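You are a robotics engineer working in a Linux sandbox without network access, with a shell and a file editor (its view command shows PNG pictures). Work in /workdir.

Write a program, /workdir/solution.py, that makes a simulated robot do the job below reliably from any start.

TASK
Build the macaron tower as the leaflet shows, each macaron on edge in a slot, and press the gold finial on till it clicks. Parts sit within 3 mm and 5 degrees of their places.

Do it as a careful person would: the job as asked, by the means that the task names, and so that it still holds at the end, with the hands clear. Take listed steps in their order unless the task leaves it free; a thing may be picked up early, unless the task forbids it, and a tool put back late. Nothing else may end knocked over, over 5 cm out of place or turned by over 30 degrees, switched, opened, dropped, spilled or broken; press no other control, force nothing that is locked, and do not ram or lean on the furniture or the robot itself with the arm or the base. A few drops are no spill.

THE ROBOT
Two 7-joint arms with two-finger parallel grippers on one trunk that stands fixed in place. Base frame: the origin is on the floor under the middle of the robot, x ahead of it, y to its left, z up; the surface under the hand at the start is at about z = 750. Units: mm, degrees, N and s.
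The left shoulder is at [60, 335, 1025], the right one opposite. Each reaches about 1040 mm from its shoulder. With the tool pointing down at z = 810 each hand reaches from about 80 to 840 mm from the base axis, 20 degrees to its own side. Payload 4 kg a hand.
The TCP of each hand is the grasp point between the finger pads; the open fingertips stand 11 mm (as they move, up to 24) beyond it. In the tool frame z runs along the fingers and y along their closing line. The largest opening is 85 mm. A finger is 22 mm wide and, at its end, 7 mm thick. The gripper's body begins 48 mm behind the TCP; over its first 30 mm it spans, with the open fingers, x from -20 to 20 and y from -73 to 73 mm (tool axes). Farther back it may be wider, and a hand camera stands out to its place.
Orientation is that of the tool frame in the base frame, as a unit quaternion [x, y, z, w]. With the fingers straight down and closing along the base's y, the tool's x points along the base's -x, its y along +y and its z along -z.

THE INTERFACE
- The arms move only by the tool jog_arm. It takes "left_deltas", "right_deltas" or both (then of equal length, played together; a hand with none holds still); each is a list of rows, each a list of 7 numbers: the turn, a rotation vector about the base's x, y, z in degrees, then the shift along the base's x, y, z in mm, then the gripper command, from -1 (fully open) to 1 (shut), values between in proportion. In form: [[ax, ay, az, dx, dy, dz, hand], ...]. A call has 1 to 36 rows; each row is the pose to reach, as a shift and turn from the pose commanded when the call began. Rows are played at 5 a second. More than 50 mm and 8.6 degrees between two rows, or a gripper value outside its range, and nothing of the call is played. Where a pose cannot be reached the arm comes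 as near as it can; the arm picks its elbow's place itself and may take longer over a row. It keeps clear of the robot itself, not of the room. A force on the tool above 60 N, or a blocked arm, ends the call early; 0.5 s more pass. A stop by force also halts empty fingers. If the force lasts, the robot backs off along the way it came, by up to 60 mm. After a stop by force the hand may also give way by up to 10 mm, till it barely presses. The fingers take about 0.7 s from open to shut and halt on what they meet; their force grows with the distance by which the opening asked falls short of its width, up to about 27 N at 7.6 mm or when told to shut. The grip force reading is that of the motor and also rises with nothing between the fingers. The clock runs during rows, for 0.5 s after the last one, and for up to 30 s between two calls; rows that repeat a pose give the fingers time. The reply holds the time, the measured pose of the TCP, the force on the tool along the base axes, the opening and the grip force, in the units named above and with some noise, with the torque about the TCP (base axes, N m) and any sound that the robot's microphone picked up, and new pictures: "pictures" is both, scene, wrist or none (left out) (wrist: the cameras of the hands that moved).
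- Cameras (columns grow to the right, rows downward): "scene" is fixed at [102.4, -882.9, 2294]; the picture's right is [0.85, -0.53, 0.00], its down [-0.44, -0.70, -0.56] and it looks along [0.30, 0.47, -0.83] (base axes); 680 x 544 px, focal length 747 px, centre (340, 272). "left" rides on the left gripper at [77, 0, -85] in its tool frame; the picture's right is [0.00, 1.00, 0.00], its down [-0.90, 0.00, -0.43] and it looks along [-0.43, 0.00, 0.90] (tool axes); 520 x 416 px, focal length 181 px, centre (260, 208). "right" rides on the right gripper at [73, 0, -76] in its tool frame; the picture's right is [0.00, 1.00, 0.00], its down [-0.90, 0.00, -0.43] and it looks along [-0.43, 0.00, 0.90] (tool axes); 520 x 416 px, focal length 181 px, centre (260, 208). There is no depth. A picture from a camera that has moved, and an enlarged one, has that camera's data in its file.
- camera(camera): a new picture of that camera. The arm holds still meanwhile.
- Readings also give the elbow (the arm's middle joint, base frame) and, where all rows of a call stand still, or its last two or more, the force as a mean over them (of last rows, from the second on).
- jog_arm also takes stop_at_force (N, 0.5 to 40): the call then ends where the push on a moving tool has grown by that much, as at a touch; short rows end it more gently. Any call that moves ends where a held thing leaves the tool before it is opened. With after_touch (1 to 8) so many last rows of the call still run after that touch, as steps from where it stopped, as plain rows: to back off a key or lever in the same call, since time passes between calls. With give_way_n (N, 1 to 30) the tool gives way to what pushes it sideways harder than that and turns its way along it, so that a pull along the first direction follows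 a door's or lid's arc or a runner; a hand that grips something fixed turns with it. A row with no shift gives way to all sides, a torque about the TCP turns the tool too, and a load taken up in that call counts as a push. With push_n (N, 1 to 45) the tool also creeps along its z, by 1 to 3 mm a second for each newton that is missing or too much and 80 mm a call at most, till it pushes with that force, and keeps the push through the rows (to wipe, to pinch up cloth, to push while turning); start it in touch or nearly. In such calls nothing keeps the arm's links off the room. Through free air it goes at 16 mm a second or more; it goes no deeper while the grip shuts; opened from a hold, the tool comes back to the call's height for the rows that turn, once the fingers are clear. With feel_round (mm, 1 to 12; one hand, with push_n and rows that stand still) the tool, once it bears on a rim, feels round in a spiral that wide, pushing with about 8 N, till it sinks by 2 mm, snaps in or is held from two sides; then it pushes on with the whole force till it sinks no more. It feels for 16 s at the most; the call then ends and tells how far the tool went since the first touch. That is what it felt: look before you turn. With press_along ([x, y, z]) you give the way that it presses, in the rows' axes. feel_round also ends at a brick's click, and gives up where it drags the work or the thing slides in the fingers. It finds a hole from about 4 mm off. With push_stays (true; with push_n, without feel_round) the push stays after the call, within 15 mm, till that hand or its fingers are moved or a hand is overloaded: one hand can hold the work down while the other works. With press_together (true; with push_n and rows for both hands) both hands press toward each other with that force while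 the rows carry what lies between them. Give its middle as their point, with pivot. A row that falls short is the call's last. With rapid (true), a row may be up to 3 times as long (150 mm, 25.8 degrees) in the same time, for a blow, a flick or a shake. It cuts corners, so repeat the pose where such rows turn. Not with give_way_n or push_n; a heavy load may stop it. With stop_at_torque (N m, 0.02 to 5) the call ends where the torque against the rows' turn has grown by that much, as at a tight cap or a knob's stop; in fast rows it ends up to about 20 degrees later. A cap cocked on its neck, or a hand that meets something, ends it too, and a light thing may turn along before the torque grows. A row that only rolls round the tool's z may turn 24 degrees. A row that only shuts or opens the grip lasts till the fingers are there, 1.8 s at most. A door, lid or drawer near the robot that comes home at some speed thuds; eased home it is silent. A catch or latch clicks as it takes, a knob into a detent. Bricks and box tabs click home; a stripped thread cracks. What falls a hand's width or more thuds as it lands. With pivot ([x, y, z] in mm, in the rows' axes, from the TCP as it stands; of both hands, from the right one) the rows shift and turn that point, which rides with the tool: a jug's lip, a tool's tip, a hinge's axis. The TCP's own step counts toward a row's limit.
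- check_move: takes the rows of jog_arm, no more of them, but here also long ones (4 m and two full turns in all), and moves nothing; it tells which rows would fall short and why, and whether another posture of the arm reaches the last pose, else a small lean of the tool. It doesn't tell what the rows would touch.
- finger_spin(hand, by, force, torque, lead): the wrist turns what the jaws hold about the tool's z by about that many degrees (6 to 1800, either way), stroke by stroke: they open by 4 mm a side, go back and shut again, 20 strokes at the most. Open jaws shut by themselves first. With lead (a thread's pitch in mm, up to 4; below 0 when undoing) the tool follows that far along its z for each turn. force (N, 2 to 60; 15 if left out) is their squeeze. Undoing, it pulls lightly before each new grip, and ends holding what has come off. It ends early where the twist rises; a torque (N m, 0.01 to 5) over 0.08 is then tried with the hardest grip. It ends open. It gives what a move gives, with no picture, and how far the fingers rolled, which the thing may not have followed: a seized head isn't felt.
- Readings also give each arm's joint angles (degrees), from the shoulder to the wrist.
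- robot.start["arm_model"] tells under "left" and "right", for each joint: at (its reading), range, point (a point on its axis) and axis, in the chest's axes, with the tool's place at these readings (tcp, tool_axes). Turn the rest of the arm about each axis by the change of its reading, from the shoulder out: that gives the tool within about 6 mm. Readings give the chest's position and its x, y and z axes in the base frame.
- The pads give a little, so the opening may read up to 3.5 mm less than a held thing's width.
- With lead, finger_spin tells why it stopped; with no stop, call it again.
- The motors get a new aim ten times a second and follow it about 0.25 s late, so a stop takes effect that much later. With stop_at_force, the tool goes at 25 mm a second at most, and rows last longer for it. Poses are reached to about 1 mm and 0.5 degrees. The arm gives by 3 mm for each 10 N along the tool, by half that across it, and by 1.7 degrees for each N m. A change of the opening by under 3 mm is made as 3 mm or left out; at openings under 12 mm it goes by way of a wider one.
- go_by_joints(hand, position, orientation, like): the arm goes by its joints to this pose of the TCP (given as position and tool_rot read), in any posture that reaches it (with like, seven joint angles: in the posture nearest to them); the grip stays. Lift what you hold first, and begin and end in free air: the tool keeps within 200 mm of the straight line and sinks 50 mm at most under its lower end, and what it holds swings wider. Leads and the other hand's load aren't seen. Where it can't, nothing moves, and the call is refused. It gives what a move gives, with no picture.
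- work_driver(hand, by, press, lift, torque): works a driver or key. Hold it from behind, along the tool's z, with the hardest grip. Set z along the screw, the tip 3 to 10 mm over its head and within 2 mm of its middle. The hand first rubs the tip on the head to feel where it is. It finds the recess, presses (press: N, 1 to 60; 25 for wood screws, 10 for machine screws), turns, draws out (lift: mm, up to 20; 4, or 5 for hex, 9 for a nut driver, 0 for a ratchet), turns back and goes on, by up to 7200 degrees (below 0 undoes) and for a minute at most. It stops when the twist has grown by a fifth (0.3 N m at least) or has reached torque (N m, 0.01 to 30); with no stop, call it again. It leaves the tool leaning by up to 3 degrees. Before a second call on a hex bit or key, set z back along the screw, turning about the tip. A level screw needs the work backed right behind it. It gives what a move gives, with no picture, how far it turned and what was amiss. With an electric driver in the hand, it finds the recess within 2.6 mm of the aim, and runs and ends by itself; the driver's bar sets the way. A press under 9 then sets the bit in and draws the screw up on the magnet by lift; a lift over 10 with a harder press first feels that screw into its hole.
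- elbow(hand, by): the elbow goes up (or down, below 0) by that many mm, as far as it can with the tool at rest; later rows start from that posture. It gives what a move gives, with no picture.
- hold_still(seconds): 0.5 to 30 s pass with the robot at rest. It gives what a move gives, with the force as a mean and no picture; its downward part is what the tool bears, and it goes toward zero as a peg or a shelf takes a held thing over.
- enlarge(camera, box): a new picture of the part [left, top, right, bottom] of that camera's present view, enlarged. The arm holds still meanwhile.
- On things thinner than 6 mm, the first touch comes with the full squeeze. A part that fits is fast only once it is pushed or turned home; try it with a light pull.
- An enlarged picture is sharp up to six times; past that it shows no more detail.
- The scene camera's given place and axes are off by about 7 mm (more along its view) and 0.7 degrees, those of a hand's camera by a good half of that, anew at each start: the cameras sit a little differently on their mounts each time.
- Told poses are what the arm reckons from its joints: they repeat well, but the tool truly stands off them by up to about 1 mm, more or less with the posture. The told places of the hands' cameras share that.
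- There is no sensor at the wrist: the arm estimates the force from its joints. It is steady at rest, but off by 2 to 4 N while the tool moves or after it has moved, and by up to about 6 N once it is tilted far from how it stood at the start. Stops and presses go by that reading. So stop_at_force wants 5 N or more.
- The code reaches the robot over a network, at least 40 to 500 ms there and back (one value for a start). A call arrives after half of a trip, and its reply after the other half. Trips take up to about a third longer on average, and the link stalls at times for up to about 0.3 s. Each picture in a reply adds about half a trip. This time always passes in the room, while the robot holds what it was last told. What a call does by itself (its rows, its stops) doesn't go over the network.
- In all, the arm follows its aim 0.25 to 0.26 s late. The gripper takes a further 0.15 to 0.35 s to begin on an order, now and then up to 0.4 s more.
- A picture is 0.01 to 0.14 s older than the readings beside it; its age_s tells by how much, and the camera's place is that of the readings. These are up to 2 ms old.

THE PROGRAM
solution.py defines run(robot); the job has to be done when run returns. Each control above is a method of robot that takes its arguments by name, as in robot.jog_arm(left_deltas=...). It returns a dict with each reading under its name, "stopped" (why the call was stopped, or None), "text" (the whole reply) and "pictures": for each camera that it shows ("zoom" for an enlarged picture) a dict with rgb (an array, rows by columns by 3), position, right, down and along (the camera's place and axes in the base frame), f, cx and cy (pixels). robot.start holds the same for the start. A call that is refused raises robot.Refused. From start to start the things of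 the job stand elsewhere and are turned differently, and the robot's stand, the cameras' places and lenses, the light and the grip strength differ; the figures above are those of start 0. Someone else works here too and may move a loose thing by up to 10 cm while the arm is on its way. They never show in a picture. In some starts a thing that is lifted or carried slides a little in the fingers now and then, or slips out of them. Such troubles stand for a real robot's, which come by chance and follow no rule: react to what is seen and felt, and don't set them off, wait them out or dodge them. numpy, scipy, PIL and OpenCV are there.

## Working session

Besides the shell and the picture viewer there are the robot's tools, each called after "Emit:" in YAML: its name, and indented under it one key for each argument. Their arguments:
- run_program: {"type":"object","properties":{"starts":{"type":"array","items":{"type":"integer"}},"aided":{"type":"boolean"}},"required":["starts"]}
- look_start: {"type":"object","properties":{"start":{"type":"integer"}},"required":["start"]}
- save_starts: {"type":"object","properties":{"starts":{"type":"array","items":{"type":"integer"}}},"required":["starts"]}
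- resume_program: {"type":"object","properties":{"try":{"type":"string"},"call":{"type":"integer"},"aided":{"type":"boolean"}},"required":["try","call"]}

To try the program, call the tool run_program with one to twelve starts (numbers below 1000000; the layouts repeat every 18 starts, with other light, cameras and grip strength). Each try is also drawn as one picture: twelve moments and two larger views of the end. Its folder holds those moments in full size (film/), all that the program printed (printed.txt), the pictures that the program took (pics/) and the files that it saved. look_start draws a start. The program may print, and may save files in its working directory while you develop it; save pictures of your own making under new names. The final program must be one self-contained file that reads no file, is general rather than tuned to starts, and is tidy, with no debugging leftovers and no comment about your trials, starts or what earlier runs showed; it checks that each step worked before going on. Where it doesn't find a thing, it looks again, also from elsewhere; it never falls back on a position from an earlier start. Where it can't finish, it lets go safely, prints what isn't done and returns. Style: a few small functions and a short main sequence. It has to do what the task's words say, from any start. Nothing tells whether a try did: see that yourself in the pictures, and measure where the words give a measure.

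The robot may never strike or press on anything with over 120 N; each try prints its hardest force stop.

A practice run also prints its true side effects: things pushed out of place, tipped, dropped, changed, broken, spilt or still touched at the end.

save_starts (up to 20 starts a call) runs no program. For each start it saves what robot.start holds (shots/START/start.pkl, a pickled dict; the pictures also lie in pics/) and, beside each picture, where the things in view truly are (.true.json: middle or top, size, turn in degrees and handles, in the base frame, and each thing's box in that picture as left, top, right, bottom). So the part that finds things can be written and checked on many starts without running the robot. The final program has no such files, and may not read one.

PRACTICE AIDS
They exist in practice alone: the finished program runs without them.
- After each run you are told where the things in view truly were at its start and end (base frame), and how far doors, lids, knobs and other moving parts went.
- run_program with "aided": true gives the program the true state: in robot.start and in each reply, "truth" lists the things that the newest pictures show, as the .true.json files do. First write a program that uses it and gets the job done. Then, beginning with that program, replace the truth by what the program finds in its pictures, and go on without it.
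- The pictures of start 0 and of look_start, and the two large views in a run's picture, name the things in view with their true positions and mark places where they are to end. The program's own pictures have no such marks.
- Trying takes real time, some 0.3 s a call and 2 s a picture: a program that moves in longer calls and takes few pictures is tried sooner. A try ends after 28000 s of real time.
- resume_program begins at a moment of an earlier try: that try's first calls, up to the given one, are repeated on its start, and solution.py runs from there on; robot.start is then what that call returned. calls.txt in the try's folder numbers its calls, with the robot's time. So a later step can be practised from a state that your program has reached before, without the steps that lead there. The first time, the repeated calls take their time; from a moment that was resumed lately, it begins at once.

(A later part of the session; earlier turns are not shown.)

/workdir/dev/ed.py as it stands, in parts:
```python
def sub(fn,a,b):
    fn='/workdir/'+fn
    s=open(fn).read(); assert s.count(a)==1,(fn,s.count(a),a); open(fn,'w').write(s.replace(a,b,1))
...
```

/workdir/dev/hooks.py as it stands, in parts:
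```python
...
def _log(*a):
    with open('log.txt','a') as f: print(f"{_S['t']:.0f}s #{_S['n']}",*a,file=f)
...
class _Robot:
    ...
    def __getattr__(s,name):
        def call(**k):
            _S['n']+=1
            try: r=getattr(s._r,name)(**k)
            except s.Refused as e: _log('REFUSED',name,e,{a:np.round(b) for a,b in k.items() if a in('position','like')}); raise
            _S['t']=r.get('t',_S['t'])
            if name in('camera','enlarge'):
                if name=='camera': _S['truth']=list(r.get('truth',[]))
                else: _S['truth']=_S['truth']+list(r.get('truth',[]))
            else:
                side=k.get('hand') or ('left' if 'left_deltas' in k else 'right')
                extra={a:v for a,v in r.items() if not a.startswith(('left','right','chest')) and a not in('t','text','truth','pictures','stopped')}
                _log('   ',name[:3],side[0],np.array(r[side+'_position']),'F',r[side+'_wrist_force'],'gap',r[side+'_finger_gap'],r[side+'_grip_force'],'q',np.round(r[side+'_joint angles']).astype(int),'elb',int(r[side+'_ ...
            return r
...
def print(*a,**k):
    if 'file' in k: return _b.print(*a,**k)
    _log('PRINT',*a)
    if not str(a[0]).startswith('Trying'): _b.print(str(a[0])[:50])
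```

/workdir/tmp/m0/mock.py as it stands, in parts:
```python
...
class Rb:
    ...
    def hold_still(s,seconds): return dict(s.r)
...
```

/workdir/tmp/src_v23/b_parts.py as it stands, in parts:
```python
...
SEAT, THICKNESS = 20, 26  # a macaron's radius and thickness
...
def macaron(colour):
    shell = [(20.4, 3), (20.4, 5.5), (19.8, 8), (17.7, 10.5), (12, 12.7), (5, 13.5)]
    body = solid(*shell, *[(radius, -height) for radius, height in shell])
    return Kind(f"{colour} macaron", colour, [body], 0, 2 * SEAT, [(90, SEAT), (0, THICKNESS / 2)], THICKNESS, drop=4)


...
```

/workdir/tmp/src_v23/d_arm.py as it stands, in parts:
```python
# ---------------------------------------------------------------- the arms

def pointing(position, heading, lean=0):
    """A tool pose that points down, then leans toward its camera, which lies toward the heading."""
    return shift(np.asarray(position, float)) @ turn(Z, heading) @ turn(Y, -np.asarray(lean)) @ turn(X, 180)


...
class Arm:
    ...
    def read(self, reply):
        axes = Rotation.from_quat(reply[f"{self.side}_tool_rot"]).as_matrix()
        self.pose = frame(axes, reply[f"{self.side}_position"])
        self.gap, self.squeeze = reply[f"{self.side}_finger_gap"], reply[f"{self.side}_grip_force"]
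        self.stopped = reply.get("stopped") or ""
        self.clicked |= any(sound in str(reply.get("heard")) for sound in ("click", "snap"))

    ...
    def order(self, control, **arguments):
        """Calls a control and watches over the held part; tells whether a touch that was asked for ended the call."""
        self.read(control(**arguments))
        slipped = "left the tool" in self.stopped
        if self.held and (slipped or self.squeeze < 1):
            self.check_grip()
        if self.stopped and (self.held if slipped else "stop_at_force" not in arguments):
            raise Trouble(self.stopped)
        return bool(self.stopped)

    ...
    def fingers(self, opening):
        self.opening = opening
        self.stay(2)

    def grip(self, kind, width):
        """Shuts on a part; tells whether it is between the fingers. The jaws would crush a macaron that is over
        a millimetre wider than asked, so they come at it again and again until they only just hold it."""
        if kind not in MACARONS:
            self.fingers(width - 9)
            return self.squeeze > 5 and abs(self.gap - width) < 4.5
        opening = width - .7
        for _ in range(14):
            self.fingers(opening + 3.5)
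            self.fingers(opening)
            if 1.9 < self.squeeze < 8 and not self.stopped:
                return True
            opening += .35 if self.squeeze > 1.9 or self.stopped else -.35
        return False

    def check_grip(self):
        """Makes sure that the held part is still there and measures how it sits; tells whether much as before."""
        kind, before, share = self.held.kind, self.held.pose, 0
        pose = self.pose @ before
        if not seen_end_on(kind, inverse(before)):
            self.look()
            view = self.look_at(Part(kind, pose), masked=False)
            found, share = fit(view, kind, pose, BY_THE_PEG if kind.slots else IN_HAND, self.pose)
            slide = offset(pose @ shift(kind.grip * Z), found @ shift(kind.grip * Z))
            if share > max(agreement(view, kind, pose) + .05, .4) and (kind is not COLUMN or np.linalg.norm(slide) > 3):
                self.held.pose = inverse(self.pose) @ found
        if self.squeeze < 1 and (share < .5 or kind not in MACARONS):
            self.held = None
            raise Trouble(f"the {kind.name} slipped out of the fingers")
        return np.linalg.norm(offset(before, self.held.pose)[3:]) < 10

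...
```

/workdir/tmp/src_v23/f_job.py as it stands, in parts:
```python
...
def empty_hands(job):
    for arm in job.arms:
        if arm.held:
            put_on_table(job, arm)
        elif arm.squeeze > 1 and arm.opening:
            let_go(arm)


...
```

```bash
cd /workdir; for a in "038_start78 206" "038_start78 283" "038_start85 572" "039_start91 275" "038_start77 449"; do set -- $a; echo == $a; W=110 dev/lg $1 $(($2-7)) $(($2+6)) m | grep -v 'LOWER\|PLAN_\|FIT'; done; grep -E '^ *20[3-8]\b' runs/038_start78/calls.txt | cut -c1-250
```

```text
== 038_start78 206
#199 jog l [478. 329.3 819.7] F [-0.1, -1.5, -1.4] gap 40.7 0.1 9 
#200 jog l [478.6 329.5 802. ] F [-1.4, 0.7, 1.0] gap 40.7 0.1 8 
#201 jog l [478.6 329.5 802. ] F [-1.4, 0.7, 0.9] gap 28.8 0.0 
#202 jog l [478.6 329.5 802. ] F [-1.3, 0.7, 0.9] gap 26.0 0.4 
#203 jog l [478.7 329.5 802.1] F [-1.4, 0.8, 1.0] gap 28.8 0.1 
#204 jog l [478.7 329.5 802.1] F [-1.3, 0.7, 0.9] gap 26.0 1.4 
#205 jog l [478.6 329.5 802. ] F [-1.4, 0.7, 0.9] gap 28.8 0.1 
#206 jog l [478.7 329.6 802.1] F [-1.4, 0.6, 0.9] gap 25.2 16.0 
#207 jog l [478.7 329.6 802.1] F [-1.5, 0.7, 0.9] gap 28.8 0.0 
#208 jog l [478.7 329.6 802.2] F [-1.5, 0.6, 0.9] gap 25.6 1.8 
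#209 jog l [478.7 329.6 802.2] F [-1.5, 0.7, 1.0] gap 28.3 0.0 
#210 jog l [478.7 329.6 802.1] F [-1.5, 0.7, 0.9] gap 25.6 2.5 
#211 jog l [478.3 328.9 847.2] F [-0.1, -0.8, -3.1] gap 25.6 2.7 
== 038_start78 283
#276 jog l [444.8 217.3 819.9] F [-1.3, 0.5, -1.0] gap 40.3 0.1 9 
#277 jog l [445.7 217.9 803.5] F [-0.4, 1.8, -0.2] gap 40.3 0.0 8 
#278 jog l [445.7 217.9 803.5] F [-0.4, 1.8, -0.2] gap 28.3 0.0 
#279 jog l [445.7 217.9 803.6] F [-0.4, 1.7, -0.3] gap 26.0 0.4 
#280 jog l [445.7 217.9 803.6] F [-0.4, 1.8, -0.3] gap 28.8 0.1 
#281 jog l [445.7 217.9 803.6] F [-0.4, 1.8, -0.2] gap 26.0 1.8 
#282 jog l [445.7 217.9 803.6] F [-0.4, 1.8, -0.2] gap 28.8 0.0 
#283 jog l [445.7 217.8 803.6] F [-0.3, 1.7, 0.1] gap 24.8 24.5 
#284 jog l [445.7 217.8 803.7] F [-0.4, 1.8, -0.2] gap 28.8 0.1 
#285 jog l [445.7 217.8 803.7] F [-0.4, 1.7, -0.2] gap 24.8 0.1 
#286 jog l [445.7 217.8 803.7] F [-0.4, 1.7, -0.2] gap 27.9 0.2 
#287 jog l [445.7 217.8 803.7] F [-0.4, 1.7, -0.3] gap 24.8 0.1 
#288 jog l [445.7 217.8 803.7] F [-0.4, 1.7, -0.2] gap 27.9 0.0 
#289 jog l [445.7 217.8 803.7] F [-0.4, 1.8, -0.1] gap 24.8 1.7 
== 038_start85 572
#565 jog r [ 601.3 -135.6 819.9] F [-0.7, -0.5, 1.5] gap 40.0 0.0 9 
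#566 jog r [ 601.7 -135.5 802.2] F [-0.8, -0.6, 1.0] gap 40.0 0.0 8 
#567 jog r [ 601.7 -135.5 802.3] F [-0.8, -0.5, 1.0] gap 28.8 0.0 
#568 jog r [ 601.7 -135.5 802.3] F [-0.9, -0.7, 1.0] gap 26.0 0.4 
#569 jog r [ 601.7 -135.5 802.3] F [-0.8, -0.6, 1.1] gap 28.8 0.1 
#570 jog r [ 601.7 -135.5 802.3] F [-0.8, -0.6, 1.1] gap 26.0 1.5 
#571 jog r [ 601.7 -135.5 802.3] F [-0.8, -0.6, 0.9] gap 28.8 0.0 
#572 jog r [ 601.7 -135.5 802.5] F [-0.8, -0.6, 1.1] gap 23.1 25.6 
#573 jog r [ 601.7 -135.5 802.5] F [-0.8, -0.5, 0.9] gap 28.8 0.0 
#574 jog r [ 601.8 -135.5 802.5] F [-0.8, -0.7, 1.0] gap 24.9 0.1 
#575 jog r [ 601.8 -135.5 802.5] F [-0.8, -0.6, 1.0] gap 27.5 0.1 
#576 jog r [ 601.8 -135.5 802.5] F [-0.8, -0.6, 1.0] gap 24.9 0.0 
#577 jog r [ 601.7 -135.5 802.5] F [-0.8, -0.5, 1.0] gap 27.5 0.0 
#578 jog r [ 601.8 -135.5 802.5] F [-0.8, -0.5, 0.9] gap 24.9 0.1 
== 039_start91 275
#268 jog r [ 480.2 -306.8 819.8] F [0.7, 0.9, 1.5] gap 40.9 0.2 9 
#269 jog r [ 481. -306.7 802.1] F [0.1, 1.2, 0.7] gap 40.9 0.0 8 
#270 jog r [ 481. -306.7 802.1] F [0.1, 1.4, 0.8] gap 28.8 0.0 
#271 jog r [ 481. -306.7 802.2] F [0.0, 1.2, 0.9] gap 26.0 0.2 
#272 jog r [ 481. -306.7 802.1] F [0.1, 1.2, 0.8] gap 28.8 0.0 
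#273 jog r [ 481. -306.7 802.1] F [0.1, 1.2, 0.7] gap 26.0 1.5 
#274 jog r [ 481. -306.7 802.2] F [-0.1, 1.4, 0.8] gap 28.8 0.0 
#275 jog r [ 481. -306.7 802.2] F [0.1, 1.2, 1.0] gap 25.1 24.2 
#276 jog r [ 481. -306.7 802.2] F [0.1, 1.2, 0.8] gap 28.8 0.0 
#277 jog r [ 481. -306.7 802.2] F [0.1, 1.3, 0.7] gap 25.7 2.0 
#278 jog r [ 480.8 -306. 847.4] F [-0.1, 1.0, -0.5] gap 25.7 2.1 
#281 jog r [ 480.8 -306.5 860. ] F [0.4, 0.2, 0.3] gap 25.7 1.8 
== 038_start77 449
#442 jog r [ 533.2 -220.4 819.7] F [-0.7, -1.9, 0.2] gap 40.9 0.1 9 
#443 jog r [ 534. -220.4 801.9] F [-2.5, -2.0, 1.6] gap 40.9 0.1 8 
#444 jog r [ 534.1 -220.4 802. ] F [-2.5, -2.1, 1.9] gap 28.7 0.0 
#445 jog r [ 534.1 -220.4 802. ] F [-2.5, -2.1, 1.8] gap 25.9 0.1 
#446 jog r [ 534.1 -220.4 802. ] F [-2.6, -2.2, 1.8] gap 28.7 0.0 
#447 jog r [ 534.1 -220.4 802. ] F [-2.5, -2.0, 1.8] gap 25.9 1.9 
#448 jog r [ 534.1 -220.4 802. ] F [-2.5, -2.1, 1.7] gap 28.7 0.1 
#449 jog r [ 534.1 -220.3 802.2] F [-2.6, -2.1, 2.1] gap 24.5 17.5 
#450 jog r [ 534.1 -220.3 802.1] F [-2.3, -2.0, 1.8] gap 28.3 0.0 
#451 jog r [ 534.1 -220.3 802.1] F [-2.4, -2.1, 1.7] gap 25.2 0.0 
#452 jog r [ 534.1 -220.3 802.1] F [-2.5, -2.1, 1.8] gap 28.3 0.1 
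#453 jog r [ 534.1 -220.3 802.1] F [-2.6, -2.1, 1.6] gap 24.8 1.5 
#454 jog r [ 534.1 -220.3 802.1] F [-2.7, -2.1, 1.6] gap 27.6 0.0 
#455 jog r [ 534.1 -220.3 802.1] F [-2.6, -2.1, 1.8] gap 24.8 0.9 
203 233.7 s jog_arm
204 235.2 s jog_arm
205 236.8 s jog_arm
206 238.8 s jog_arm
207 240.0 s jog_arm
208 241.5 s jog_arm
```

```bash
cd /workdir; cat > dev/gr.py <<'EOF'
"""macaron grip sequences"""
import sys,glob,re,collections
import numpy as np
S=[]
for d in sorted(sum([glob.glob(f'/workdir/runs/{a}*') for a in sys.argv[1:]],[])):
    L=open(d+'/log.txt').read().split('\n')
    for i,l in enumerate(L):
        if 'CHOOSE' in l and 'macaron' in l:
            w=float(re.search(r'width (\S+)',l).group(1)); j=i+1
            while j<len(L) and 'LOWER' not in L[j] and 'CHOOSE' not in L[j]: j+=1
            if j>=len(L) or 'LOWER' not in L[j]: continue
            seq=[];z0=None;held=[]
            for m in L[j+1:]:
                g=re.search(r'\[ *\S+ +\S+ +(\S+?) *\] F .* gap (\S+) (\S+)',m)
                if 'CHOOSE' in m or 'TROUBLE' in m: break
                if not g: continue
                z,gap,f=map(float,g.groups()); z0=z0 or z
                if abs(z-z0)<3 and not held: seq.append((gap,f))
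                elif gap<w+3: held.append(f)
            S.append((d[-11:],L[j].split()[1],w,l.split()[5],seq[1::2],held))
if __name__=='__main__':
    T=[s for s in S if s[2]==26 and s[4]]
    print(len(T),collections.Counter(len(s[4]) for s in T))
    for k in range(3):
        f=np.array([s[4][k][1] for s in T if len(s[4])>k]); print(k,len(f),np.histogram(f,[0,.25,.5,.75,1,1.25,1.5,1.75,2,2.25,2.5,2.75,3,3.5,4,5,8,50])[0])
    for s in T:
        if len(s[4])>2: print(s[0],s[1],s[3],' '.join(f'{g}/{f}' for g,f in s[4][:4]),'| held',min(s[5]or[0]),max(s[5]or[0]))
EOF
python3 dev/gr.py 034 035 037 038 039 > tmp/o.txt; head -4 tmp/o.txt; tail -n +5 tmp/o.txt | wc -l;  tail -n +5 tmp/o.txt | cut -c4- | head -70
```

```text
655 Counter({2: 482, 1: 73, 3: 72, 4: 14, 7: 4, 5: 4, 6: 3, 8: 2, 9: 1})
0 655 [ 43  61 168 101 103  39  39  28  41  15  10   4   3   0   0   0   0]
1 582 [  0   0   0   0   2   8  43  47 117  99 131  52  77   6   0   0   0]
2 100 [ 1  1  1  0  0  0  4 10 13 10 28 11  9  2  0  0 10]
100
_start36 #240 left 26.0/0.8 26.0/1.9 24.8/0.7 25.2/0.5 | held 1.8 2.5
_start36 #489 right 26.0/0.5 26.0/1.6 24.0/25.6 25.2/0.1 | held 1.8 2.6
_start37 #127 left 26.0/1.0 26.0/1.3 26.0/2.3 | held 0 0
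_start37 #507 right 26.0/0.8 26.0/1.6 26.0/2.9 | held 2.7 3.7
_start37 #543 right 26.0/1.1 26.0/1.8 26.0/3.3 | held 2.4 3.4
_start37 #581 left 26.0/1.0 26.0/1.7 26.0/3.2 | held 2.5 3.3
_start39 #161 left 26.1/0.2 26.1/1.6 26.1/2.6 | held 2.4 3.0
_start44 #223 left 25.9/0.3 25.9/1.6 25.9/2.7 | held 1.9 3.1
_start44 #719 left 25.9/0.9 25.9/1.9 25.9/2.9 | held 2.6 3.4
_start48 #218 left 25.9/0.9 25.9/1.9 25.9/2.4 | held 2.2 2.7
_start56 #479 right 25.9/0.1 25.9/1.9 25.9/2.4 | held 2.8 3.4
_start57 #238 left 26.0/0.6 26.0/1.8 24.4/19.0 24.8/0.1 | held 2.1 3.1
_start58 #237 left 26.0/0.8 26.0/1.8 26.0/2.7 | held 2.3 3.0
_start58 #412 right 26.0/0.1 26.0/1.9 26.0/2.5 | held 2.2 2.9
_start58 #620 right 26.0/1.9 26.0/1.9 26.0/2.5 | held 2.4 3.0
_start60 #444 right 26.0/0.9 26.0/1.8 24.9/0.3 25.2/0.9 | held 1.7 2.8
_start60 #488 left 26.0/0.5 26.0/1.7 24.9/19.6 25.2/0.0 | held 2.4 3.3
_start60 #594 left 26.0/0.6 26.0/1.8 25.5/3.8 | held 3.4 4.1
_start60 #665 right 26.0/0.8 26.0/1.8 25.5/3.6 | held 3.1 3.7
_start61 #632 left 26.1/0.3 26.1/1.9 33.6/0.0 24.9/0.0 | held 2.5 3.3
_start62 #169 right 26.0/0.5 26.0/1.7 26.0/1.7 26.0/2.2 | held 0.1 2.2
_start62 #272 left 26.0/1.1 25.6/1.1 26.0/1.5 25.6/4.6 | held 3.8 4.5
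_start62 #611 right 26.0/0.4 26.0/1.9 26.0/2.0 | held 1.6 2.5
_start62 #649 left 26.0/0.3 26.0/1.6 26.0/2.7 | held 1.8 2.8
_start62 #687 right 26.0/0.1 26.0/1.6 26.0/2.3 | held 1.7 2.4
_start62 #820 left 26.0/0.2 26.0/1.6 26.0/2.3 | held 1.8 2.4
_start62 #857 left 26.0/0.8 26.0/1.7 26.0/2.6 | held 1.6 2.5
_start65 #132 left 25.9/1.2 25.9/1.8 25.9/1.6 25.9/2.6 | held 2.1 2.7
_start65 #171 left 25.9/0.4 25.9/1.1 25.9/1.8 25.9/2.3 | held 2.1 3.0
_start65 #211 right 25.9/0.6 25.9/1.7 25.9/1.9 25.9/3.0 | held 1.8 2.8
_start65 #251 left 25.9/0.7 25.9/1.9 25.9/1.8 25.9/2.4 | held 2.4 3.0
_start65 #292 right 25.9/0.4 25.9/1.7 25.9/1.8 25.9/1.9 | held 3.6 4.3
_start65 #468 left 25.9/0.6 25.9/1.7 25.9/1.8 25.9/2.4 | held 1.9 2.8
_start65 #508 right 25.9/0.2 25.9/1.9 25.9/2.1 | held 1.5 2.3
_start65 #616 left 25.9/0.5 25.9/1.5 25.9/2.1 | held 1.6 2.4
_start60 #404 right 26.0/1.0 26.0/1.6 24.1/23.2 25.2/0.0 | held 2.2 3.3
_start68 #401 left 26.1/0.5 26.1/1.6 26.1/2.3 | held 2.5 3.2
_start68 #472 right 26.1/0.7 26.1/1.9 26.1/2.7 | held 2.1 2.8
_start69 #600 left 25.9/0.6 25.9/1.8 25.9/3.0 | held 2.4 3.0
_start71 #233 right 26.0/0.3 26.0/1.9 26.0/2.5 | held 2.3 3.2
_start71 #368 right 26.0/0.6 26.0/1.9 26.0/3.1 | held 2.6 3.1
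_start72 #270 right 26.0/0.9 26.0/1.8 26.0/2.9 | held 2.1 3.2
_start76 #168 right 26.0/0.6 26.0/1.7 26.0/2.1 | held 1.4 2.4
_start76 #240 right 26.0/0.0 26.0/1.4 26.0/2.2 | held 2.1 2.9
_start76 #610 right 26.0/1.0 26.0/1.7 26.0/2.4 | held 1.9 2.7
_start77 #235 left 25.9/0.3 25.9/1.8 25.9/2.7 | held 2.2 3.2
_start77 #402 left 25.9/0.1 25.9/1.9 25.5/1.6 25.5/0.1 | held 1.6 2.4
_start77 #443 right 25.9/0.1 25.9/1.9 24.5/17.5 25.2/0.0 | held 1.6 2.3
_start78 #200 left 26.0/0.4 26.0/1.4 25.2/16.0 25.6/1.8 | held 1.9 2.7
_start78 #277 left 26.0/0.4 26.0/1.8 24.8/24.5 24.8/0.1 | held 1.9 2.6
_start78 #518 right 26.0/0.7 26.0/1.6 25.6/3.3 | held 2.9 3.1
_start78 #555 left 26.0/0.8 26.0/1.7 25.2/23.5 25.6/1.7 | held 1.7 2.9
_start81 #128 right 26.0/1.2 26.0/1.6 26.0/2.5 | held 2.4 3.2
_start81 #165 left 26.0/1.0 26.0/1.6 26.0/2.6 | held 2.2 3.5
_start81 #201 left 26.0/0.9 26.0/1.8 26.0/2.9 | held 2.5 3.2
_start81 #237 left 26.0/1.1 26.0/1.9 26.0/2.9 | held 2.1 3.2
_start81 #371 left 26.0/0.5 26.0/1.8 26.0/2.1 | held 1.9 2.8
_start81 #408 right 26.0/0.9 26.0/1.7 26.0/3.2 | held 2.1 3.1
_start81 #445 left 26.0/0.3 26.0/1.7 26.0/2.5 | held 2.1 2.9
_start81 #482 right 26.0/0.8 26.0/1.5 26.0/2.6 | held 2.5 3.2
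_start81 #614 left 26.0/0.4 26.0/1.3 26.0/2.6 | held 2.3 3.3
_start82 #144 left 26.1/0.1 26.1/1.8 25.5/2.9 | held 2.5 3.3
_start84 #313 right 26.0/0.7 26.0/1.8 26.0/2.9 | held 2.3 3.3
_start84 #682 left 26.0/0.7 26.0/1.7 26.0/2.6 | held 1.9 2.9
_start85 #566 right 26.0/0.4 26.0/1.5 23.1/25.6 24.9/0.1 | held 1.9 2.9
_start86 #442 right 26.0/0.7 26.0/1.9 26.0/2.5 | held 2.3 3.2
_start87 #166 left 26.0/0.9 26.0/1.7 26.0/1.9 26.0/2.7 | held 2.3 3.4
_start87 #204 left 26.0/1.4 26.0/1.7 26.0/2.5 | held 1.9 2.5
_start87 #240 left 26.0/0.7 26.0/1.8 26.0/1.9 25.5/5.0 | held 4.4 5.0
_start87 #279 right 26.0/0.6 26.0/1.9 26.0/2.5 | held 1.9 2.6
```

```bash
cd /workdir; cat > tmp/q.py <<'EOF'
import sys; sys.argv=['', '035','037','038','039']; sys.path.insert(0,'/workdir/dev')
from gr import *
R=collections.defaultdict(list)
for s in S:
    if s[2]==26 and s[4]: R[s[0],s[3][0]].append(s[4])
for k,v in list(R.items()):
    if any(len(x)==1 for x in v) or any(len(x)>2 and x[2][0]<25.4 for x in v): print(k[0][-7:],k[1],' | '.join(','.join(f'{f}'+('' if g>25.8 else f'@{g}') for g,f in x[:3]) for x in v))
print([ (s[0],s[4]) for s in S if s[2]!=26])
EOF
python3 tmp/q.py | cut -c1-200 | head -64
```

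```text
start54 l 1.6,3.3 | 0.9,2.6 | 0.4,2.3 | 2.5 | 0.4,2.2 | 1.0,2.1
start54 r 0.1,2.2 | 0.8,2.3 | 0.9,2.8 | 0.9,2.8 | 2.1 | 0.5,2.8
start55 l 2.0 | 0.8,2.6 | 1.0,2.1 | 1.0,2.0 | 0.6,2.7 | 1.0,2.4
start56 r 2.2 | 0.6,2.6 | 0.5,2.4 | 0.1,1.9,2.4 | 0.2,2.2 | 0.1,2.7
start57 l 0.6,2.3 | 0.4,2.7 | 0.6,1.8,19.0@24.4 | 2.0 | 1.2,2.2 | 0.4,2.3
start59 r 2.8 | 1.0,2.5 | 1.1,3.4@25.6 | 0.6,2.6 | 2.1 | 0.2,2.6
start60 r 1.7,2.5 | 0.6,2.2 | 0.9,2.5 | 0.9,1.8,0.3@24.9 | 2.1 | 0.8,1.8,3.6@25.5
start60 l 1.8,2.3 | 1.1,2.4 | 0.3,2.4 | 1.9,2.2 | 0.5,1.7,19.6@24.9 | 0.6,1.8,3.8@25.5
start61 l 0.2,2.3 | 0.4,2.2 | 1.0,2.5 | 2.0 | 0.9,2.4 | 0.3,1.9,0.0
start61 r 0.2,2.0 | 0.3,2.1 | 1.0,2.3 | 0.1,2.4 | 2.1 | 1.1,2.1
start62 r 0.5,1.7,1.7 | 0.2,2.1 | 0.4,1.9,2.0 | 0.1,1.6,2.3 | 2.0
start63 l 0.0,2.6@25.7 | 1.3,3.3 | 0.9,3.5@25.7 | 3.3 | 0.8,3.1 | 0.9,3.2
start63 r 2.1 | 0.8,2.9 | 1.3,3.1 | 1.0,3.1@25.7 | 0.4,3.4 | 0.6,3.0
start64 l 0.5,2.6 | 0.8,2.5 | 0.8,2.6@25.7 | 2.1 | 0.5,3.2 | 0.5,3.1
start64 r 2.2 | 0.6,2.5@25.7 | 0.5,3.3 | 0.5,2.9 | 3.0 | 0.6,3.3
start60 r 1.1,2.4 | 0.7,2.5 | 1.0,1.6,23.2@24.1 | 0.7,3.4 | 2.0 | 0.5,2.0
start64 l 0.9,2.5 | 0.9,3.1 | 0.9,3.3 | 2.4 | 0.6,2.7 | 0.9,2.9
start64 r 2.2 | 0.5,2.3 | 1.1,2.8@25.7 | 0.3,2.7 | 2.2 | 0.8,2.3
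start66 l 0.3,2.9 | 1.1,3.1 | 1.1,3.0@25.5 | 2.6 | 0.9,3.4 | 1.1,3.1
start66 r 2.2 | 0.9,2.8 | 0.4,3.1 | 1.0,3.2@25.5 | 2.7 | 1.1,3.1
start67 l 2.2 | 0.7,2.7@25.6 | 1.0,3.3 | 2.3 | 1.5,2.2 | 0.5,2.9
start67 r 2.3 | 1.4,2.6@25.6 | 1.3,2.8 | 0.5,2.9 | 0.3,2.8 | 0.9,2.2
start70 l 2.1 | 0.4,2.9 | 0.9,3.0 | 2.4 | 1.1,2.7 | 1.0,3.3
start70 r 3.0 | 1.2,2.8 | 0.7,2.3 | 0.8,2.7 | 2.7 | 1.2,2.7@25.5
start71 r 0.6,2.0 | 0.9,2.8 | 0.3,1.9,2.5 | 0.6,1.9,3.1 | 0.5,2.6 | 2.1 | 0.4,2.2
start71 l 2.4 | 0.5,2.0 | 2.3 | 0.5,2.2 | 1.0,2.3
start72 r 0.5,2.1 | 0.9,1.8,2.9 | 1.0,2.2 | 0.8,2.3 | 2.0 | 1.0,2.4
start73 r 0.8,2.7 | 0.8,2.7 | 0.5,2.7 | 0.7,2.7 | 2.1 | 0.8,2.6
start74 l 2.9 | 1.1,2.9 | 1.4,3.3 | 2.9 | 0.6,2.8 | 1.1,2.0 | 0.8,2.6
start75 l 0.9,2.8 | 1.0,2.2 | 1.4,2.5 | 2.3 | 1.2,2.5 | 1.5,2.2
start75 r 1.7,2.9 | 1.0,2.9 | 1.3,3.2 | 0.8,2.9 | 2.1 | 0.7,2.5
start74 l 2.8 | 0.9,3.2 | 1.0,2.9 | 2.1 | 1.1,2.8 | 0.8,2.9
start77 l 0.6,2.1 | 1.1,2.6 | 0.3,1.8,2.7 | 2.1 | 0.1,1.9,1.6@25.5 | 0.5,2.6
start77 r 2.0 | 0.3,2.7 | 0.1,1.9,17.5@24.5 | 0.8,2.7 | 2.2 | 0.4,2.5
start78 l 1.6,2.2 | 0.4,1.4,16.0@25.2 | 0.4,1.8,24.5@24.8 | 1.4,2.4 | 0.8,1.7,23.5@25.2 | 0.8,2.0
start78 r 1.7,2.3 | 0.5,2.1 | 0.5,2.2 | 0.7,1.6,3.3@25.6 | 2.0 | 0.4,2.6
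start80 l 0.6,2.8 | 1.2,2.8 | 1.0,3.4 | 2.6 | 0.9,2.9 | 1.1,3.4@25.7 | 1.6,3.1@25.7
start83 l 0.7,2.4 | 0.4,3.0 | 1.2,2.2 | 2.1 | 0.7,2.9 | 1.6,2.7
start83 r 0.2,2.3 | 0.7,2.6 | 1.2,2.7 | 0.6,2.3 | 2.5 | 0.7,2.3
start84 r 0.8,2.2 | 0.7,1.8,2.9 | 1.2,2.2 | 0.1,2.1 | 2.4 | 0.2,2.7
start85 l 1.3,3.0 | 1.0,2.3 | 0.9,2.7 | 2.1 | 1.0,3.1 | 0.9,2.3
start85 r 2.0 | 0.6,2.3 | 0.6,3.0 | 1.0,2.4 | 0.4,1.5,25.6@23.1 | 0.0,2.7
start86 r 2.1 | 0.7,1.9,2.5 | 0.6,2.3 | 1.9,3.3
start88 l 0.3,2.6 | 1.0,3.2 | 1.3,2.8 | 2.2 | 0.6,2.4@25.7 | 1.0,3.0 | 0.8,3.8
start88 r 2.5 | 0.8,2.5 | 1.3,3.2 | 0.5,3.3@25.7 | 2.6
start89 r 2.0 | 1.0,1.3,2.2 | 0.0,1.9,2.1 | 0.5,2.1 | 1.0,1.8,2.1 | 1.5,1.7,2.0 | 0.6,1.4,1.9
start90 l 2.0 | 0.4,2.0 | 0.1,2.2 | 1.9,3.1 | 0.7,2.1 | 1.3,3.0
start91 r 2.1 | 0.2,1.5,24.2@25.1 | 1.0,2.0 | 0.6,2.0 | 1.5,2.0 | 0.5,2.3
start92 l 2.5 | 0.1,2.8 | 0.4,3.1 | 2.4 | 0.6,3.8@25.5 | 1.5,3.2
start93 r 0.8,2.5 | 0.8,2.5 | 0.5,2.3 | 0.7,2.5 | 2.2 | 0.7,2.3
start95 l 1.2,3.3 | 1.0,3.1 | 0.8,2.7 | 2.3 | 0.5,2.3 | 0.7,3.3
start96 r 1.0,1.5,2.6 | 1.4,2.6 | 0.6,1.8,2.5 | 0.6,2.4 | 2.4 | 1.0,2.5
[('035_start62', [(40.8, 1.7), (40.4, 2.1)])]
```

```bash
cd /workdir; cat > tmp/q.py <<'EOF'
import sys; sys.argv=['', '02','030','031','032','033','034','035']; sys.path.insert(0,'/workdir/dev')
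import os,glob as _g
_o=_g.glob; _g.glob=lambda p:[d for d in _o(p) if os.path.exists(d+'/log.txt') and 'width' in open(d+'/log.txt').read()]
from gr import *
for s in S:
    if s[2]!=26: print(s[0],s[1],s[2],s[4],min(s[5]or[0]),max(s[5]or[0]))
EOF
python3 tmp/q.py | cut -c1-200 | head -40; cat dev/drop.py; W=130 dev/lg 034_start51 556 566 m
```

```text
026_start10 #270 40.0 [] 3.4 4.8
026_start10 #292 40.0 [] 3.2 4.1
026_start10 #452 40.0 [] 0 0
026_start10 #553 40.0 [] 3.7 4.2
026_start10 #575 40.0 [(37.4, 6.1)] 5.4 6.5
026_start10 #598 40.0 [] 4.7 5.3
026_start10 #713 40.0 [] 0 0
026_start10 #785 40.0 [] 5.8 6.4
026_start10 #809 40.0 [(37.1, 9.1)] 9.0 10.1
026_start10 #914 40.0 [] 3.8 4.9
026_start13 #395 40.0 [] 0 0
026_start13 #483 40.0 [] 0.0 0.0
026_start13 #623 40.0 [] 0 0
026_start13 #679 40.0 [] 0 0
026_start13 #740 40.0 [(36.7, 4.4)] 3.5 5.0
026_start13 #821 40.0 [] 0 0
026_start13 #878 40.0 [] 0.0 0.0
026_start14 #272 40.0 [] 4.4 4.7
026_start14 #368 40.0 [] 0 0
026_start14 #430 40.0 [] 5.1 5.8
026_start14 #474 40.0 [] 2.6 3.3
026_start14 #546 40.0 [] 2.1 2.9
026_start14 #568 40.0 [] 0 0
026_start14 #669 40.0 [(39.2, 11.0)] 10.4 11.1
026_start14 #714 40.0 [] 2.9 3.6
026_start14 #848 40.0 [] 2.3 3.8
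026_start14 #870 40.0 [] 0.0 0.0
026_start16 #251 40.0 [] 1.8 2.7
026_start16 #297 40.0 [] 1.6 2.1
026_start16 #391 40.0 [] 1.7 2.1
026_start16 #538 40.0 [] 1.5 2.3
026_start16 #793 40.0 [] 1.4 2.2
026_start16 #865 40.0 [] 1.7 2.3
026_start16 #887 40.0 [] 2.0 2.7
026_start16 #909 40.0 [] 2.1 3.2
026_start16 #1095 40.0 [] 1.5 2.2
026_start16 #1139 40.0 [] 1.5 2.5
026_start16 #1211 40.0 [] 2.3 2.9
026_start16 #1233 40.0 [] 1.9 2.5
/026_start2 #294 40.0 [] 0.0 0.0

# ======== induced drops (practice only) ========
_D={'rng':None,'n':0,'skew':set()}
_swing=Arm.swing
def _swing2(self,pose,splits=2):
    if _D['rng'] is None: _D['rng']=np.random.default_rng(int(abs(self.robot.start['left_position'][0]*10)))
    if self.held and splits==2 and self.held.kind not in MACARONS and _D['n']<3 and _D['rng'].random()<.45:
        _D['n']+=1
        f=_D['rng'].choice([0,.3,.5,.7,.85,1.]); q=self.joints(self.pose)*(1-f)+self.joints(pose)*f
        if f: _swing(self,self.pose_at(q),1)
        _log('DROP',self.held.kind.name,f,self.pose[:3,3]); held,o=self.held,self.opening; self.held=None
        self.fingers(self.gap+5); self.fingers(o); self.held=held
        self.stay(1)
    _swing(self,pose,splits)
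Arm.swing=_swing2
_lower3=lower
def lower(arm,tool,*a):
    if arm.held and arm.held.kind is SMALL and a and SMALL not in _D['skew']:
        _D['skew'].add(SMALL); c=(tool@arm.held.pose)[:3,3]; tool=shift(c)@turn(Z,5)@shift(-c)@tool; _log('DROP skew')
    return _lower3(arm,tool,*a)
#556 jog l [583. 11.5 873.4] F [-3.4, -0.7, -0.1] gap 6.3 0.1 
#557 jog l [583. 11.5 873.5] F [-3.1, -0.7, 0.0] gap 54.0 0.1 
#560 jog l [584.3 -6.2 838.1] F [-3.2, -1.2, 0.0] gap 54.0 0.0 
#561 jog l [583.6 -6.4 814.9] F [-1.3, -2.7, -0.3] gap 54.0 0.0 9 
#562 jog l [583.4 -6.3 798.1] F [-2.3, -1.9, 1.1] gap 54.0 0.0 8 
#562 LOWER short -0.0 off [-0.4 0.1 -0. 0.3 0.2 -0.2]
#563 jog l [580.4 -6.7 797.8] F [-4.9, 1.6, 0.6] gap 43.3 1.8 
#564 jog l [580.2 -6.8 797.9] F [-8.0, -0.5, 1.6] gap 42.5 10.2 
#565 jog l [580. -6.7 798.6] F [-3.4, -1.8, 0.5] gap 42.2 8.9 
#566 jog l [580. -6.7 798.6] F [-3.4, -1.8, 0.8] gap 42.2 8.6 
```

```bash
cd /workdir; python3 tmp/q.py | grep -v '^/\?02[0-9]_' | cut -c1-200 | head -30; for a in "033_start22 439" "033_start25 357" "033_start25 801" "033_start31 1118"; do set -- $a; echo == $a; W=110 dev/lg $1 $(($2-4)) $(($2+3)) m | grep -v 'LOWER\|PLAN_\|FIT'; done
```

```text
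030_start14 #475 40.0 [(40.0, 0.7), (40.0, 1.8), (48.4, 1.3)] 0 0
030_start14 #732 40.0 [(40.0, 21.5)] 0.1 0.1
030_start14 #789 40.0 [(40.0, 1.5), (40.0, 1.9), (40.0, 1.1), (40.0, 5.4)] 4.1 5.8
030_start14 #959 40.0 [(40.0, 1.1), (40.0, 1.6), (48.4, 0.0), (39.2, 8.6)] 2.6 3.2
/030_start2 #266 40.0 [(40.0, 0.8), (39.7, 2.3)] 2.3 2.7
/030_start2 #428 40.0 [(40.0, 0.8), (39.7, 2.7)] 1.8 2.7
/030_start2 #461 40.0 [(40.0, 0.7), (39.7, 2.6)] 1.9 2.7
/030_start2 #636 40.0 [(40.0, 0.9), (40.0, 2.0)] 2.1 3.0
032_start20 #460 40.0 [(39.6, 0.1), (40.5, 2.7)] 2.4 3.5
032_start23 #350 40.0 [(40.4, 1.7), (40.4, 2.8)] 1.9 2.8
032_start28 #359 40.0 [(40.3, 1.5), (40.0, 2.3)] 2.0 2.8
032_start29 #473 40.0 [(38.3, 25.6), (40.0, 0.0), (39.7, 0.2), (39.7, 0.3), (39.7, 2.4)] 0.0 2.2
032_start29 #560 40.0 [(40.0, 0.7), (39.7, 2.4)] 0.0 2.4
032_start29 #640 40.0 [(39.7, 0.1), (39.7, 0.0), (38.9, 1.5), (39.1, 0.6), (38.9, 2.2)] 2.0 2.5
032_start32 #412 40.0 [(40.0, 1.1), (39.6, 1.8), (39.6, 3.0)] 2.1 2.6
032_start32 #791 40.0 [(40.3, 1.8), (48.4, 0.1), (39.6, 3.0)] 2.1 2.9
032_start32 #983 40.0 [(39.6, 0.1), (38.9, 0.3), (38.9, 0.1), (38.9, 0.1), (38.9, 1.8), (38.3, 3.0)] 2.0 2.7
033_start22 #433 40.0 [(40.4, 1.6), (40.0, 1.3), (39.2, 24.5), (39.2, 23.7), (40.0, 2.1)] 2.0 2.5
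033_start22 #1035 40.0 [(40.4, 2.2)] 1.7 2.8
033_start24 #382 40.0 [] 0 0
033_start24 #449 40.0 [] 0 0
033_start24 #515 40.0 [] 0 0
033_start24 #580 40.0 [] 0 0
033_start24 #645 40.0 [] 0 0
033_start24 #707 40.0 [] 0 0
033_start24 #774 40.0 [] 0 0
033_start25 #351 40.0 [(40.4, 1.9), (48.8, 1.2), (39.6, 10.9), (39.6, 2.2)] 1.6 2.3
033_start25 #797 40.0 [(40.4, 1.1), (38.4, 24.1), (39.6, 0.1), (39.6, 1.9), (39.2, 2.3)] 0.0 3.0
033_start25 #908 40.0 [(40.0, 0.6), (39.2, 1.2), (39.2, 0.6), (39.2, 2.3)] 1.8 2.0
033_start27 #582 40.0 [(40.5, 2.1)] 0.0 1.9
== 033_start22 439
#435 jog r [565.2 18.6 797.4] F [1.7, 0.8, 3.5] gap 40.4 1.6 
#436 jog r [565.2 18.6 797.4] F [1.6, 0.8, 3.6] gap 43.2 0.1 
#437 jog r [565.2 18.5 797.4] F [1.5, 0.8, 3.6] gap 40.0 1.3 
#438 jog r [565.2 18.5 797.4] F [1.6, 0.7, 3.6] gap 42.8 0.1 
#439 jog r [565.3 18.4 797.6] F [1.7, 0.8, 3.7] gap 39.2 24.5 
#440 jog r [565.3 18.4 797.5] F [1.6, 0.9, 3.6] gap 42.4 0.1 
#441 jog r [564.6 18.9 797.7] F [2.0, 0.5, 3.2] gap 39.2 23.7 
#442 jog r [564.3 19. 797.5] F [1.9, 0.6, 3.2] gap 43.2 0.0 
== 033_start25 357
#353 jog r [ 400.1 -104.3 778.9] F [1.1, 1.7, 0.7] gap 40.4 1.9 
#354 jog r [ 400.1 -104.3 778.9] F [1.0, 1.6, 0.7] gap 43.2 0.0 
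#355 jog r [ 400.3 -104.3 779.2] F [1.2, 1.5, 0.6] gap 48.8 1.2 
#356 jog r [ 400.3 -104.3 779.1] F [1.1, 1.6, 0.6] gap 42.0 0.0 
#357 jog r [ 400.4 -104.2 779.2] F [1.2, 1.6, 0.8] gap 39.6 10.9 
#358 jog r [ 400.4 -104.3 779.4] F [1.0, 1.5, 0.6] gap 42.8 0.1 
#359 jog r [ 400.4 -104.2 779.4] F [1.0, 1.7, 0.6] gap 39.6 2.2 
#360 jog r [ 400.1 -104.5 824.8] F [0.8, 3.1, -1.9] gap 39.6 2.0 
== 033_start25 801
#797 jog r [ 782.1 -417.3 779.3] F [3.1, 2.7, 1.8] gap 53.6 0.1 8 
#798 jog r [ 782.1 -417.3 779.3] F [3.2, 2.6, 1.8] gap 42.8 0.0 
#799 jog r [ 782.1 -417.4 779.4] F [3.1, 2.5, 1.8] gap 40.4 1.1 
#800 jog r [ 782.1 -417.4 779.4] F [3.2, 2.6, 1.9] gap 43.2 0.0 
#801 jog r [ 782. -417.5 779.7] F [3.1, 2.5, 1.9] gap 38.4 24.1 
#802 jog r [ 782. -417.4 779.6] F [3.2, 2.7, 1.9] gap 42.8 0.1 
#803 jog r [ 782. -417.5 779.6] F [3.2, 2.6, 1.8] gap 39.6 0.1 
#804 jog r [ 782. -417.5 779.6] F [3.3, 2.6, 1.7] gap 42.8 0.0 
== 033_start31 1118
#1114 jog r [ 818. -281.2 814.5] F [0.1, -0.4, -0.3] gap 54.8 0.0 
#1115 jog r [ 816.4 -281.2 790.6] F [-1.0, 1.2, 0.4] gap 54.8 0.1 9 
#1116 jog r [ 817.8 -281.3 773.5] F [-1.7, -0.4, -0.1] gap 54.8 0.1 8 
#1117 jog r [ 817.7 -281.2 773.6] F [-1.9, -0.5, -0.2] gap 42.9 0.1 
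#1118 jog r [ 817.7 -281.4 774. ] F [-1.8, -0.4, 0.1] gap 38.3 26.2 
#1119 jog r [ 817.6 -281.3 774. ] F [-1.7, -0.4, -0.1] gap 42.9 0.1 
#1120 jog r [ 817.6 -281.3 773.9] F [-1.8, -0.5, -0.3] gap 39.9 0.0 
#1121 jog r [ 817.6 -281.3 774. ] F [-1.6, -0.4, -0.2] gap 42.9 0.0 
```

```bash
cd /workdir; cat > tmp/e.py <<'EOF'
import sys; sys.path.insert(0,'/workdir/dev')
from ed import *
B,C,D,E,F=['src/'+n for n in('b_parts.py','c_seeing.py','d_arm.py','e_plan.py','f_job.py')]
sub(D,'''# ---------------------------------------------------------------- the arms

''','''# ---------------------------------------------------------------- the arms

IDLE, GENTLE = .5, 1.3  # grip forces: the most that empty fingers read, and enough to hold a macaron


''')
sub(D,'''(slipped or self.squeeze < 1):''','''(slipped or self.squeeze < IDLE):''')
sub(D,'''if self.squeeze < 1 and (share''','''if self.squeeze < IDLE and (share''')
sub(F,'''elif arm.squeeze > 1 and arm.opening:''','''elif arm.squeeze > IDLE and arm.opening:''')
sub(D,'''            self.fingers(opening)
            if 1.9 < self.squeeze < 8 and not self.stopped:
                return True
            opening += .35 if self.squeeze > 1.9 or self.stopped else -.35
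''','''            self.fingers(opening)
            squeeze = np.inf if self.stopped or self.squeeze > 7 else self.mean_squeeze()
            if GENTLE < squeeze < 7:
                return True
            opening += .35 if squeeze > GENTLE else -.35
''')
sub(D,'''    def grip(self, kind, width):''','''    def mean_squeeze(self):
        return np.mean([self.robot.hold_still(seconds=.5)[f"{self.side}_grip_force"] for _ in range(4)])

    def grip(self, kind, width):''')
sub(B,'''[body], 0, 2 * SEAT, [(90''','''[body], 0, 40.8, [(90''')
EOF
python3 tmp/e.py; grep -n "\.width\|width" src/*.py | grep -v "def \|opening" | cut -c1-150; cat > tmp/weak.py <<'EOF'

# experiment: weakest grip
IDLE,GENTLE=.02,.3
_ms=Arm.mean_squeeze
def _ms2(self):
    r=_ms(self); _log('MEAN',round(r,2)); return r
Arm.mean_squeeze=_ms2
EOF
sed -i "s/side=k.get('hand') or ('left' if 'left_deltas' in k else 'right')/side=k.get('hand') or ('left' if 'left_deltas' in k else 'right')\n                if name=='hold_still': _log('HOLD',r['left_grip_force'],r['right_grip_force']); return r/" dev/hooks.py; dev/build.sh tmp/weak.py
```

```text
src/b_parts.py:16:    width: float  # its diameter there
src/c_seeing.py:79:    """What shows where a part is: (look, pattern across the line, its half width, points, tangents) for each line."""
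src/d_arm.py:133:            self.fingers(width - 9)
src/d_arm.py:134:            return self.squeeze > 5 and abs(self.gap - width) < 4.5
src/e_plan.py:36:        boxes = zip(hand_boxes(width + 10, width + SLACK), [4, 4, 8, 8, 16, 16, 22, 18, 36])
src/e_plan.py:54:    width: float = 0
src/e_plan.py:59:    """Ways to take a part, the better sort first: tool poses in its frame (fingertips at its axis), and the width."""
src/e_plan.py:61:    across = (spins[::2, None] @ turn(Y, np.arange(0, 360, 5))).reshape(-1, 4, 4), kind.grip, kind.width
src/e_plan.py:64:    for turns, middle, width in sorts:
src/e_plan.py:67:        yield shift(middle * Z) @ turns[usable] @ shift(-finger_tip(width) * Z), width
src/e_plan.py:80:    return (relief.headroom(tools, width) - 1.5) / np.maximum(-tools[..., 2, 2], .5)
src/e_plan.py:86:    for rank, (ways, width) in enumerate(grasps(part)):
src/e_plan.py:89:        depths = np.minimum(depth_left(relief, part.pose @ ways, width), DEEPEST)
src/e_plan.py:96:            depth = np.minimum(depths[way], depth_left(relief, releases, width))
src/e_plan.py:100:                return Plan(total[best], arm, part, ways[way[best]] @ shift(depth[best] * Z), width)
src/f_job.py:294:    arm.fingers(plan.width + SLACK)
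src/f_job.py:305:    if not arm.grip(kind, plan.width):
src/f_job.py:306:        arm.fingers(plan.width + SLACK)
src/f_job.py:350:    top = apply(job.top_plate().pose, (HUB + FINIAL.grip + FINIAL.width / 2) * Z)
1268 solution.py
```

Emit:
run_program:
  starts: [78,89,62]
  aided: true

```text
start 78: the program ran to its end; ended at 913 s after 823 calls; force stops 0; side effects: none; picture: runs/040_start78/film.png
truly, at the start (base frame, mm): tower base middle [654.0, 44.0, 773.0], turned -91.0 degrees; tower column middle [480.0, 49.0, 776.0], turned -98.0 degrees; large tier middle [778.0, 384.0, 768.0], turned 99.0 degrees; tower column middle [386.0, -331.0, 776.0], turned -59.0 degrees; small tier middle [740.0, -155.0, 768.0], turned -94.0 degrees; purple macaron middle [480.0, 328.0, 780.0], turned -18.0 degrees; purple macaron middle [499.0, -172.0, 780.0], turned -4.0 degrees; purple macaron middle [514.0, 195.0, 780.0], turned -18.0 degrees; purple macaron middle [577.0, -119.0, 780.0], turned -4.0 degrees; purple macaron middle [444.0, 218.0, 780.0], turned -18.0 degrees; teal macaron middle [573.0, -177.0, 780.0], turned -4.0 degrees; teal macaron middle [462.0, 273.0, 780.0], turned -18.0 degrees; teal macaron middle [550.0, 305.0, 780.0], turned -18.0 degrees; teal macaron middle [495.0, -230.0, 780.0], turned -4.0 degrees; white macaron middle [503.0, -114.0, 780.0], turned -4.0 degrees; white macaron middle [532.0, 250.0, 780.0], turned -18.0 degrees
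truly, at the end (base frame, mm): tower base middle [654.0, 44.0, 773.0], turned -91.0 degrees; large tier middle [654.0, 44.0, 842.0], turned 90.0 degrees; small tier middle [655.0, 45.0, 906.0], turned -89.0 degrees; purple macaron middle [632.0, -21.0, 784.0], turned 71.0 degrees; purple macaron middle [584.0, 46.0, 784.0], turned -1.0 degrees; purple macaron middle [709.0, 3.0, 784.0], turned -37.0 degrees; teal macaron middle [602.0, 45.0, 848.0], turned 0.0 degrees; teal macaron middle [654.0, -8.0, 848.0], turned 90.0 degrees; white macaron middle [614.0, 44.0, 912.0], turned 1.0 degrees; white macaron middle [676.0, 9.0, 912.0], turned -59.0 degrees; white macaron middle [674.0, 79.0, 912.0], turned 61.0 degrees; tower finial middle [655.0, 45.0, 941.0], turned 6.0 degrees; macaron rack middle [497.0, 262.0, 763.0], turned -108.0 degrees; macaron rack middle [536.0, -175.0, 763.0], turned -94.0 degrees
The tower is built.

start 89: the program ran to its end; ended at 978 s after 833 calls; force stops 0; side effects: none; picture: runs/040_start89/film.png
truly, at the start (base frame, mm): tower base middle [620.0, -69.0, 773.0], turned -97.0 degrees; tower column middle [611.0, 333.0, 776.0], turned -94.0 degrees; large tier middle [747.0, 226.0, 768.0], turned -92.0 degrees; tower column middle [515.0, -443.0, 776.0], turned 4.0 degrees; small tier middle [777.0, -396.0, 768.0], turned -124.0 degrees; purple macaron middle [470.0, 195.0, 780.0], turned 28.0 degrees; purple macaron middle [487.0, -299.0, 780.0], turned -1.0 degrees; purple macaron middle [590.0, 128.0, 780.0], turned 28.0 degrees; purple macaron middle [561.0, -242.0, 780.0], turned -1.0 degrees; purple macaron middle [524.0, 93.0, 780.0], turned 28.0 degrees; teal macaron middle [561.0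, -300.0, 780.0], turned -1.0 degrees; teal macaron middle [497.0, 144.0, 780.0], turned 28.0 degrees; teal macaron middle [535.0, 230.0, 780.0], turned 28.0 degrees; teal macaron middle [486.0, -357.0, 780.0], turned -1.0 degrees; white macaron middle [487.0, -241.0, 780.0], turned -1.0 degrees; white macaron middle [562.0, 179.0, 780.0], turned 28.0 degrees
truly, at the end (base frame, mm): tower base middle [716.0, -71.0, 773.0], turned -96.0 degrees; large tier middle [716.0, -70.0, 842.0], turned -97.0 degrees; small tier middle [716.0, -70.0, 906.0], turned -97.0 degrees; purple macaron middle [768.0, -117.0, 784.0], turned -41.0 degrees; purple macaron middle [701.0, -1.0, 784.0], turned -78.0 degrees; purple macaron middle [687.0, -134.0, 784.0], turned 66.0 degrees; purple macaron middle [647.0, -64.0, 784.0], turned -5.0 degrees; teal macaron middle [708.0, -125.0, 848.0], turned 83.0 degrees; teal macaron middle [770.0, -78.0, 848.0], turned -7.0 degrees; teal macaron middle [661.0, -63.0, 848.0], turned -7.0 degrees; teal macaron middle [723.0, -17.0, 848.0], turned 83.0 degrees; white macaron middle [675.0, -66.0, 912.0], turned -7.0 degrees; white macaron middle [731.0, -106.0, 912.0], turned 113.0 degrees; white macaron middle [739.0, -39.0, 912.0], turned 53.0 degrees; tower finial middle [716.0, -70.0, 941.0], turned -122.0 degrees; macaron rack middle [524.0, -299.0, 763.0], turned -91.0 degrees
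The tower is built.

start 62: the program ran to its end; ended at 1290 s after 833 calls; force stops 0; side effects: none; picture: runs/040_start62/film.png
truly, at the start (base frame, mm): tower base middle [701.0, 37.0, 773.0], turned 82.0 degrees; tower column middle [410.0, 263.0, 776.0], turned -82.0 degrees; large tier middle [586.0, 476.0, 768.0], turned 12.0 degrees; tower column middle [592.0, -204.0, 776.0], turned -41.0 degrees; small tier middle [884.0, -275.0, 768.0], turned 98.0 degrees; purple macaron middle [536.0, 310.0, 780.0], turned 13.0 degrees; purple macaron middle [453.0, -69.0, 780.0], turned 9.0 degrees; purple macaron middle [635.0, 214.0, 780.0], turned 13.0 degrees; purple macaron middle [517.0, 0.0, 780.0], turned 9.0 degrees; purple macaron middle [563.0, 197.0, 780.0], turned 13.0 degrees; teal macaron middle [526.0, -58.0, 780.0], turned 9.0 degrees; teal macaron middle [550.0, 254.0, 780.0], turned 13.0 degrees; teal macaron middle [608.0, 327.0, 780.0], turned 13.0 degrees; teal macaron middle [462.0, -127.0, 780.0], turned 9.0 degrees; white macaron middle [444.0, -12.0, 780.0], turned 9.0 degrees; white macaron middle [622.0, 271.0, 780.0], turned 13.0 degrees
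truly, at the end (base frame, mm): tower base middle [701.0, 37.0, 773.0], turned 82.0 degrees; large tier middle [701.0, 36.0, 842.0], turned -61.0 degrees; small tier middle [701.0, 37.0, 906.0], turned 178.0 degrees; purple macaron middle [641.0, 5.0, 784.0], turned 28.0 degrees; purple macaron middle [712.0, -33.0, 784.0], turned 99.0 degrees; purple macaron middle [733.0, 100.0, 784.0], turned 64.0 degrees; purple macaron middle [652.0, 85.0, 784.0], turned -44.0 degrees; teal macaron middle [749.0, 62.0, 848.0], turned 29.0 degrees; teal macaron middle [728.0, -13.0, 848.0], turned -61.0 degrees; teal macaron middle [676.0, 82.0, 848.0], turned -61.0 degrees; teal macaron middle [655.0, 11.0, 848.0], turned 29.0 degrees; white macaron middle [735.0, 14.0, 912.0], turned -32.0 degrees; white macaron middle [702.0, 76.0, 912.0], turned 89.0 degrees; white macaron middle [667.0, 18.0, 912.0], turned 28.0 degrees; tower finial middle [701.0, 37.0, 941.0], turned 95.0 degrees; macaron rack middle [586.0, 261.0, 763.0], turned -77.0 degrees
The tower is built.
```

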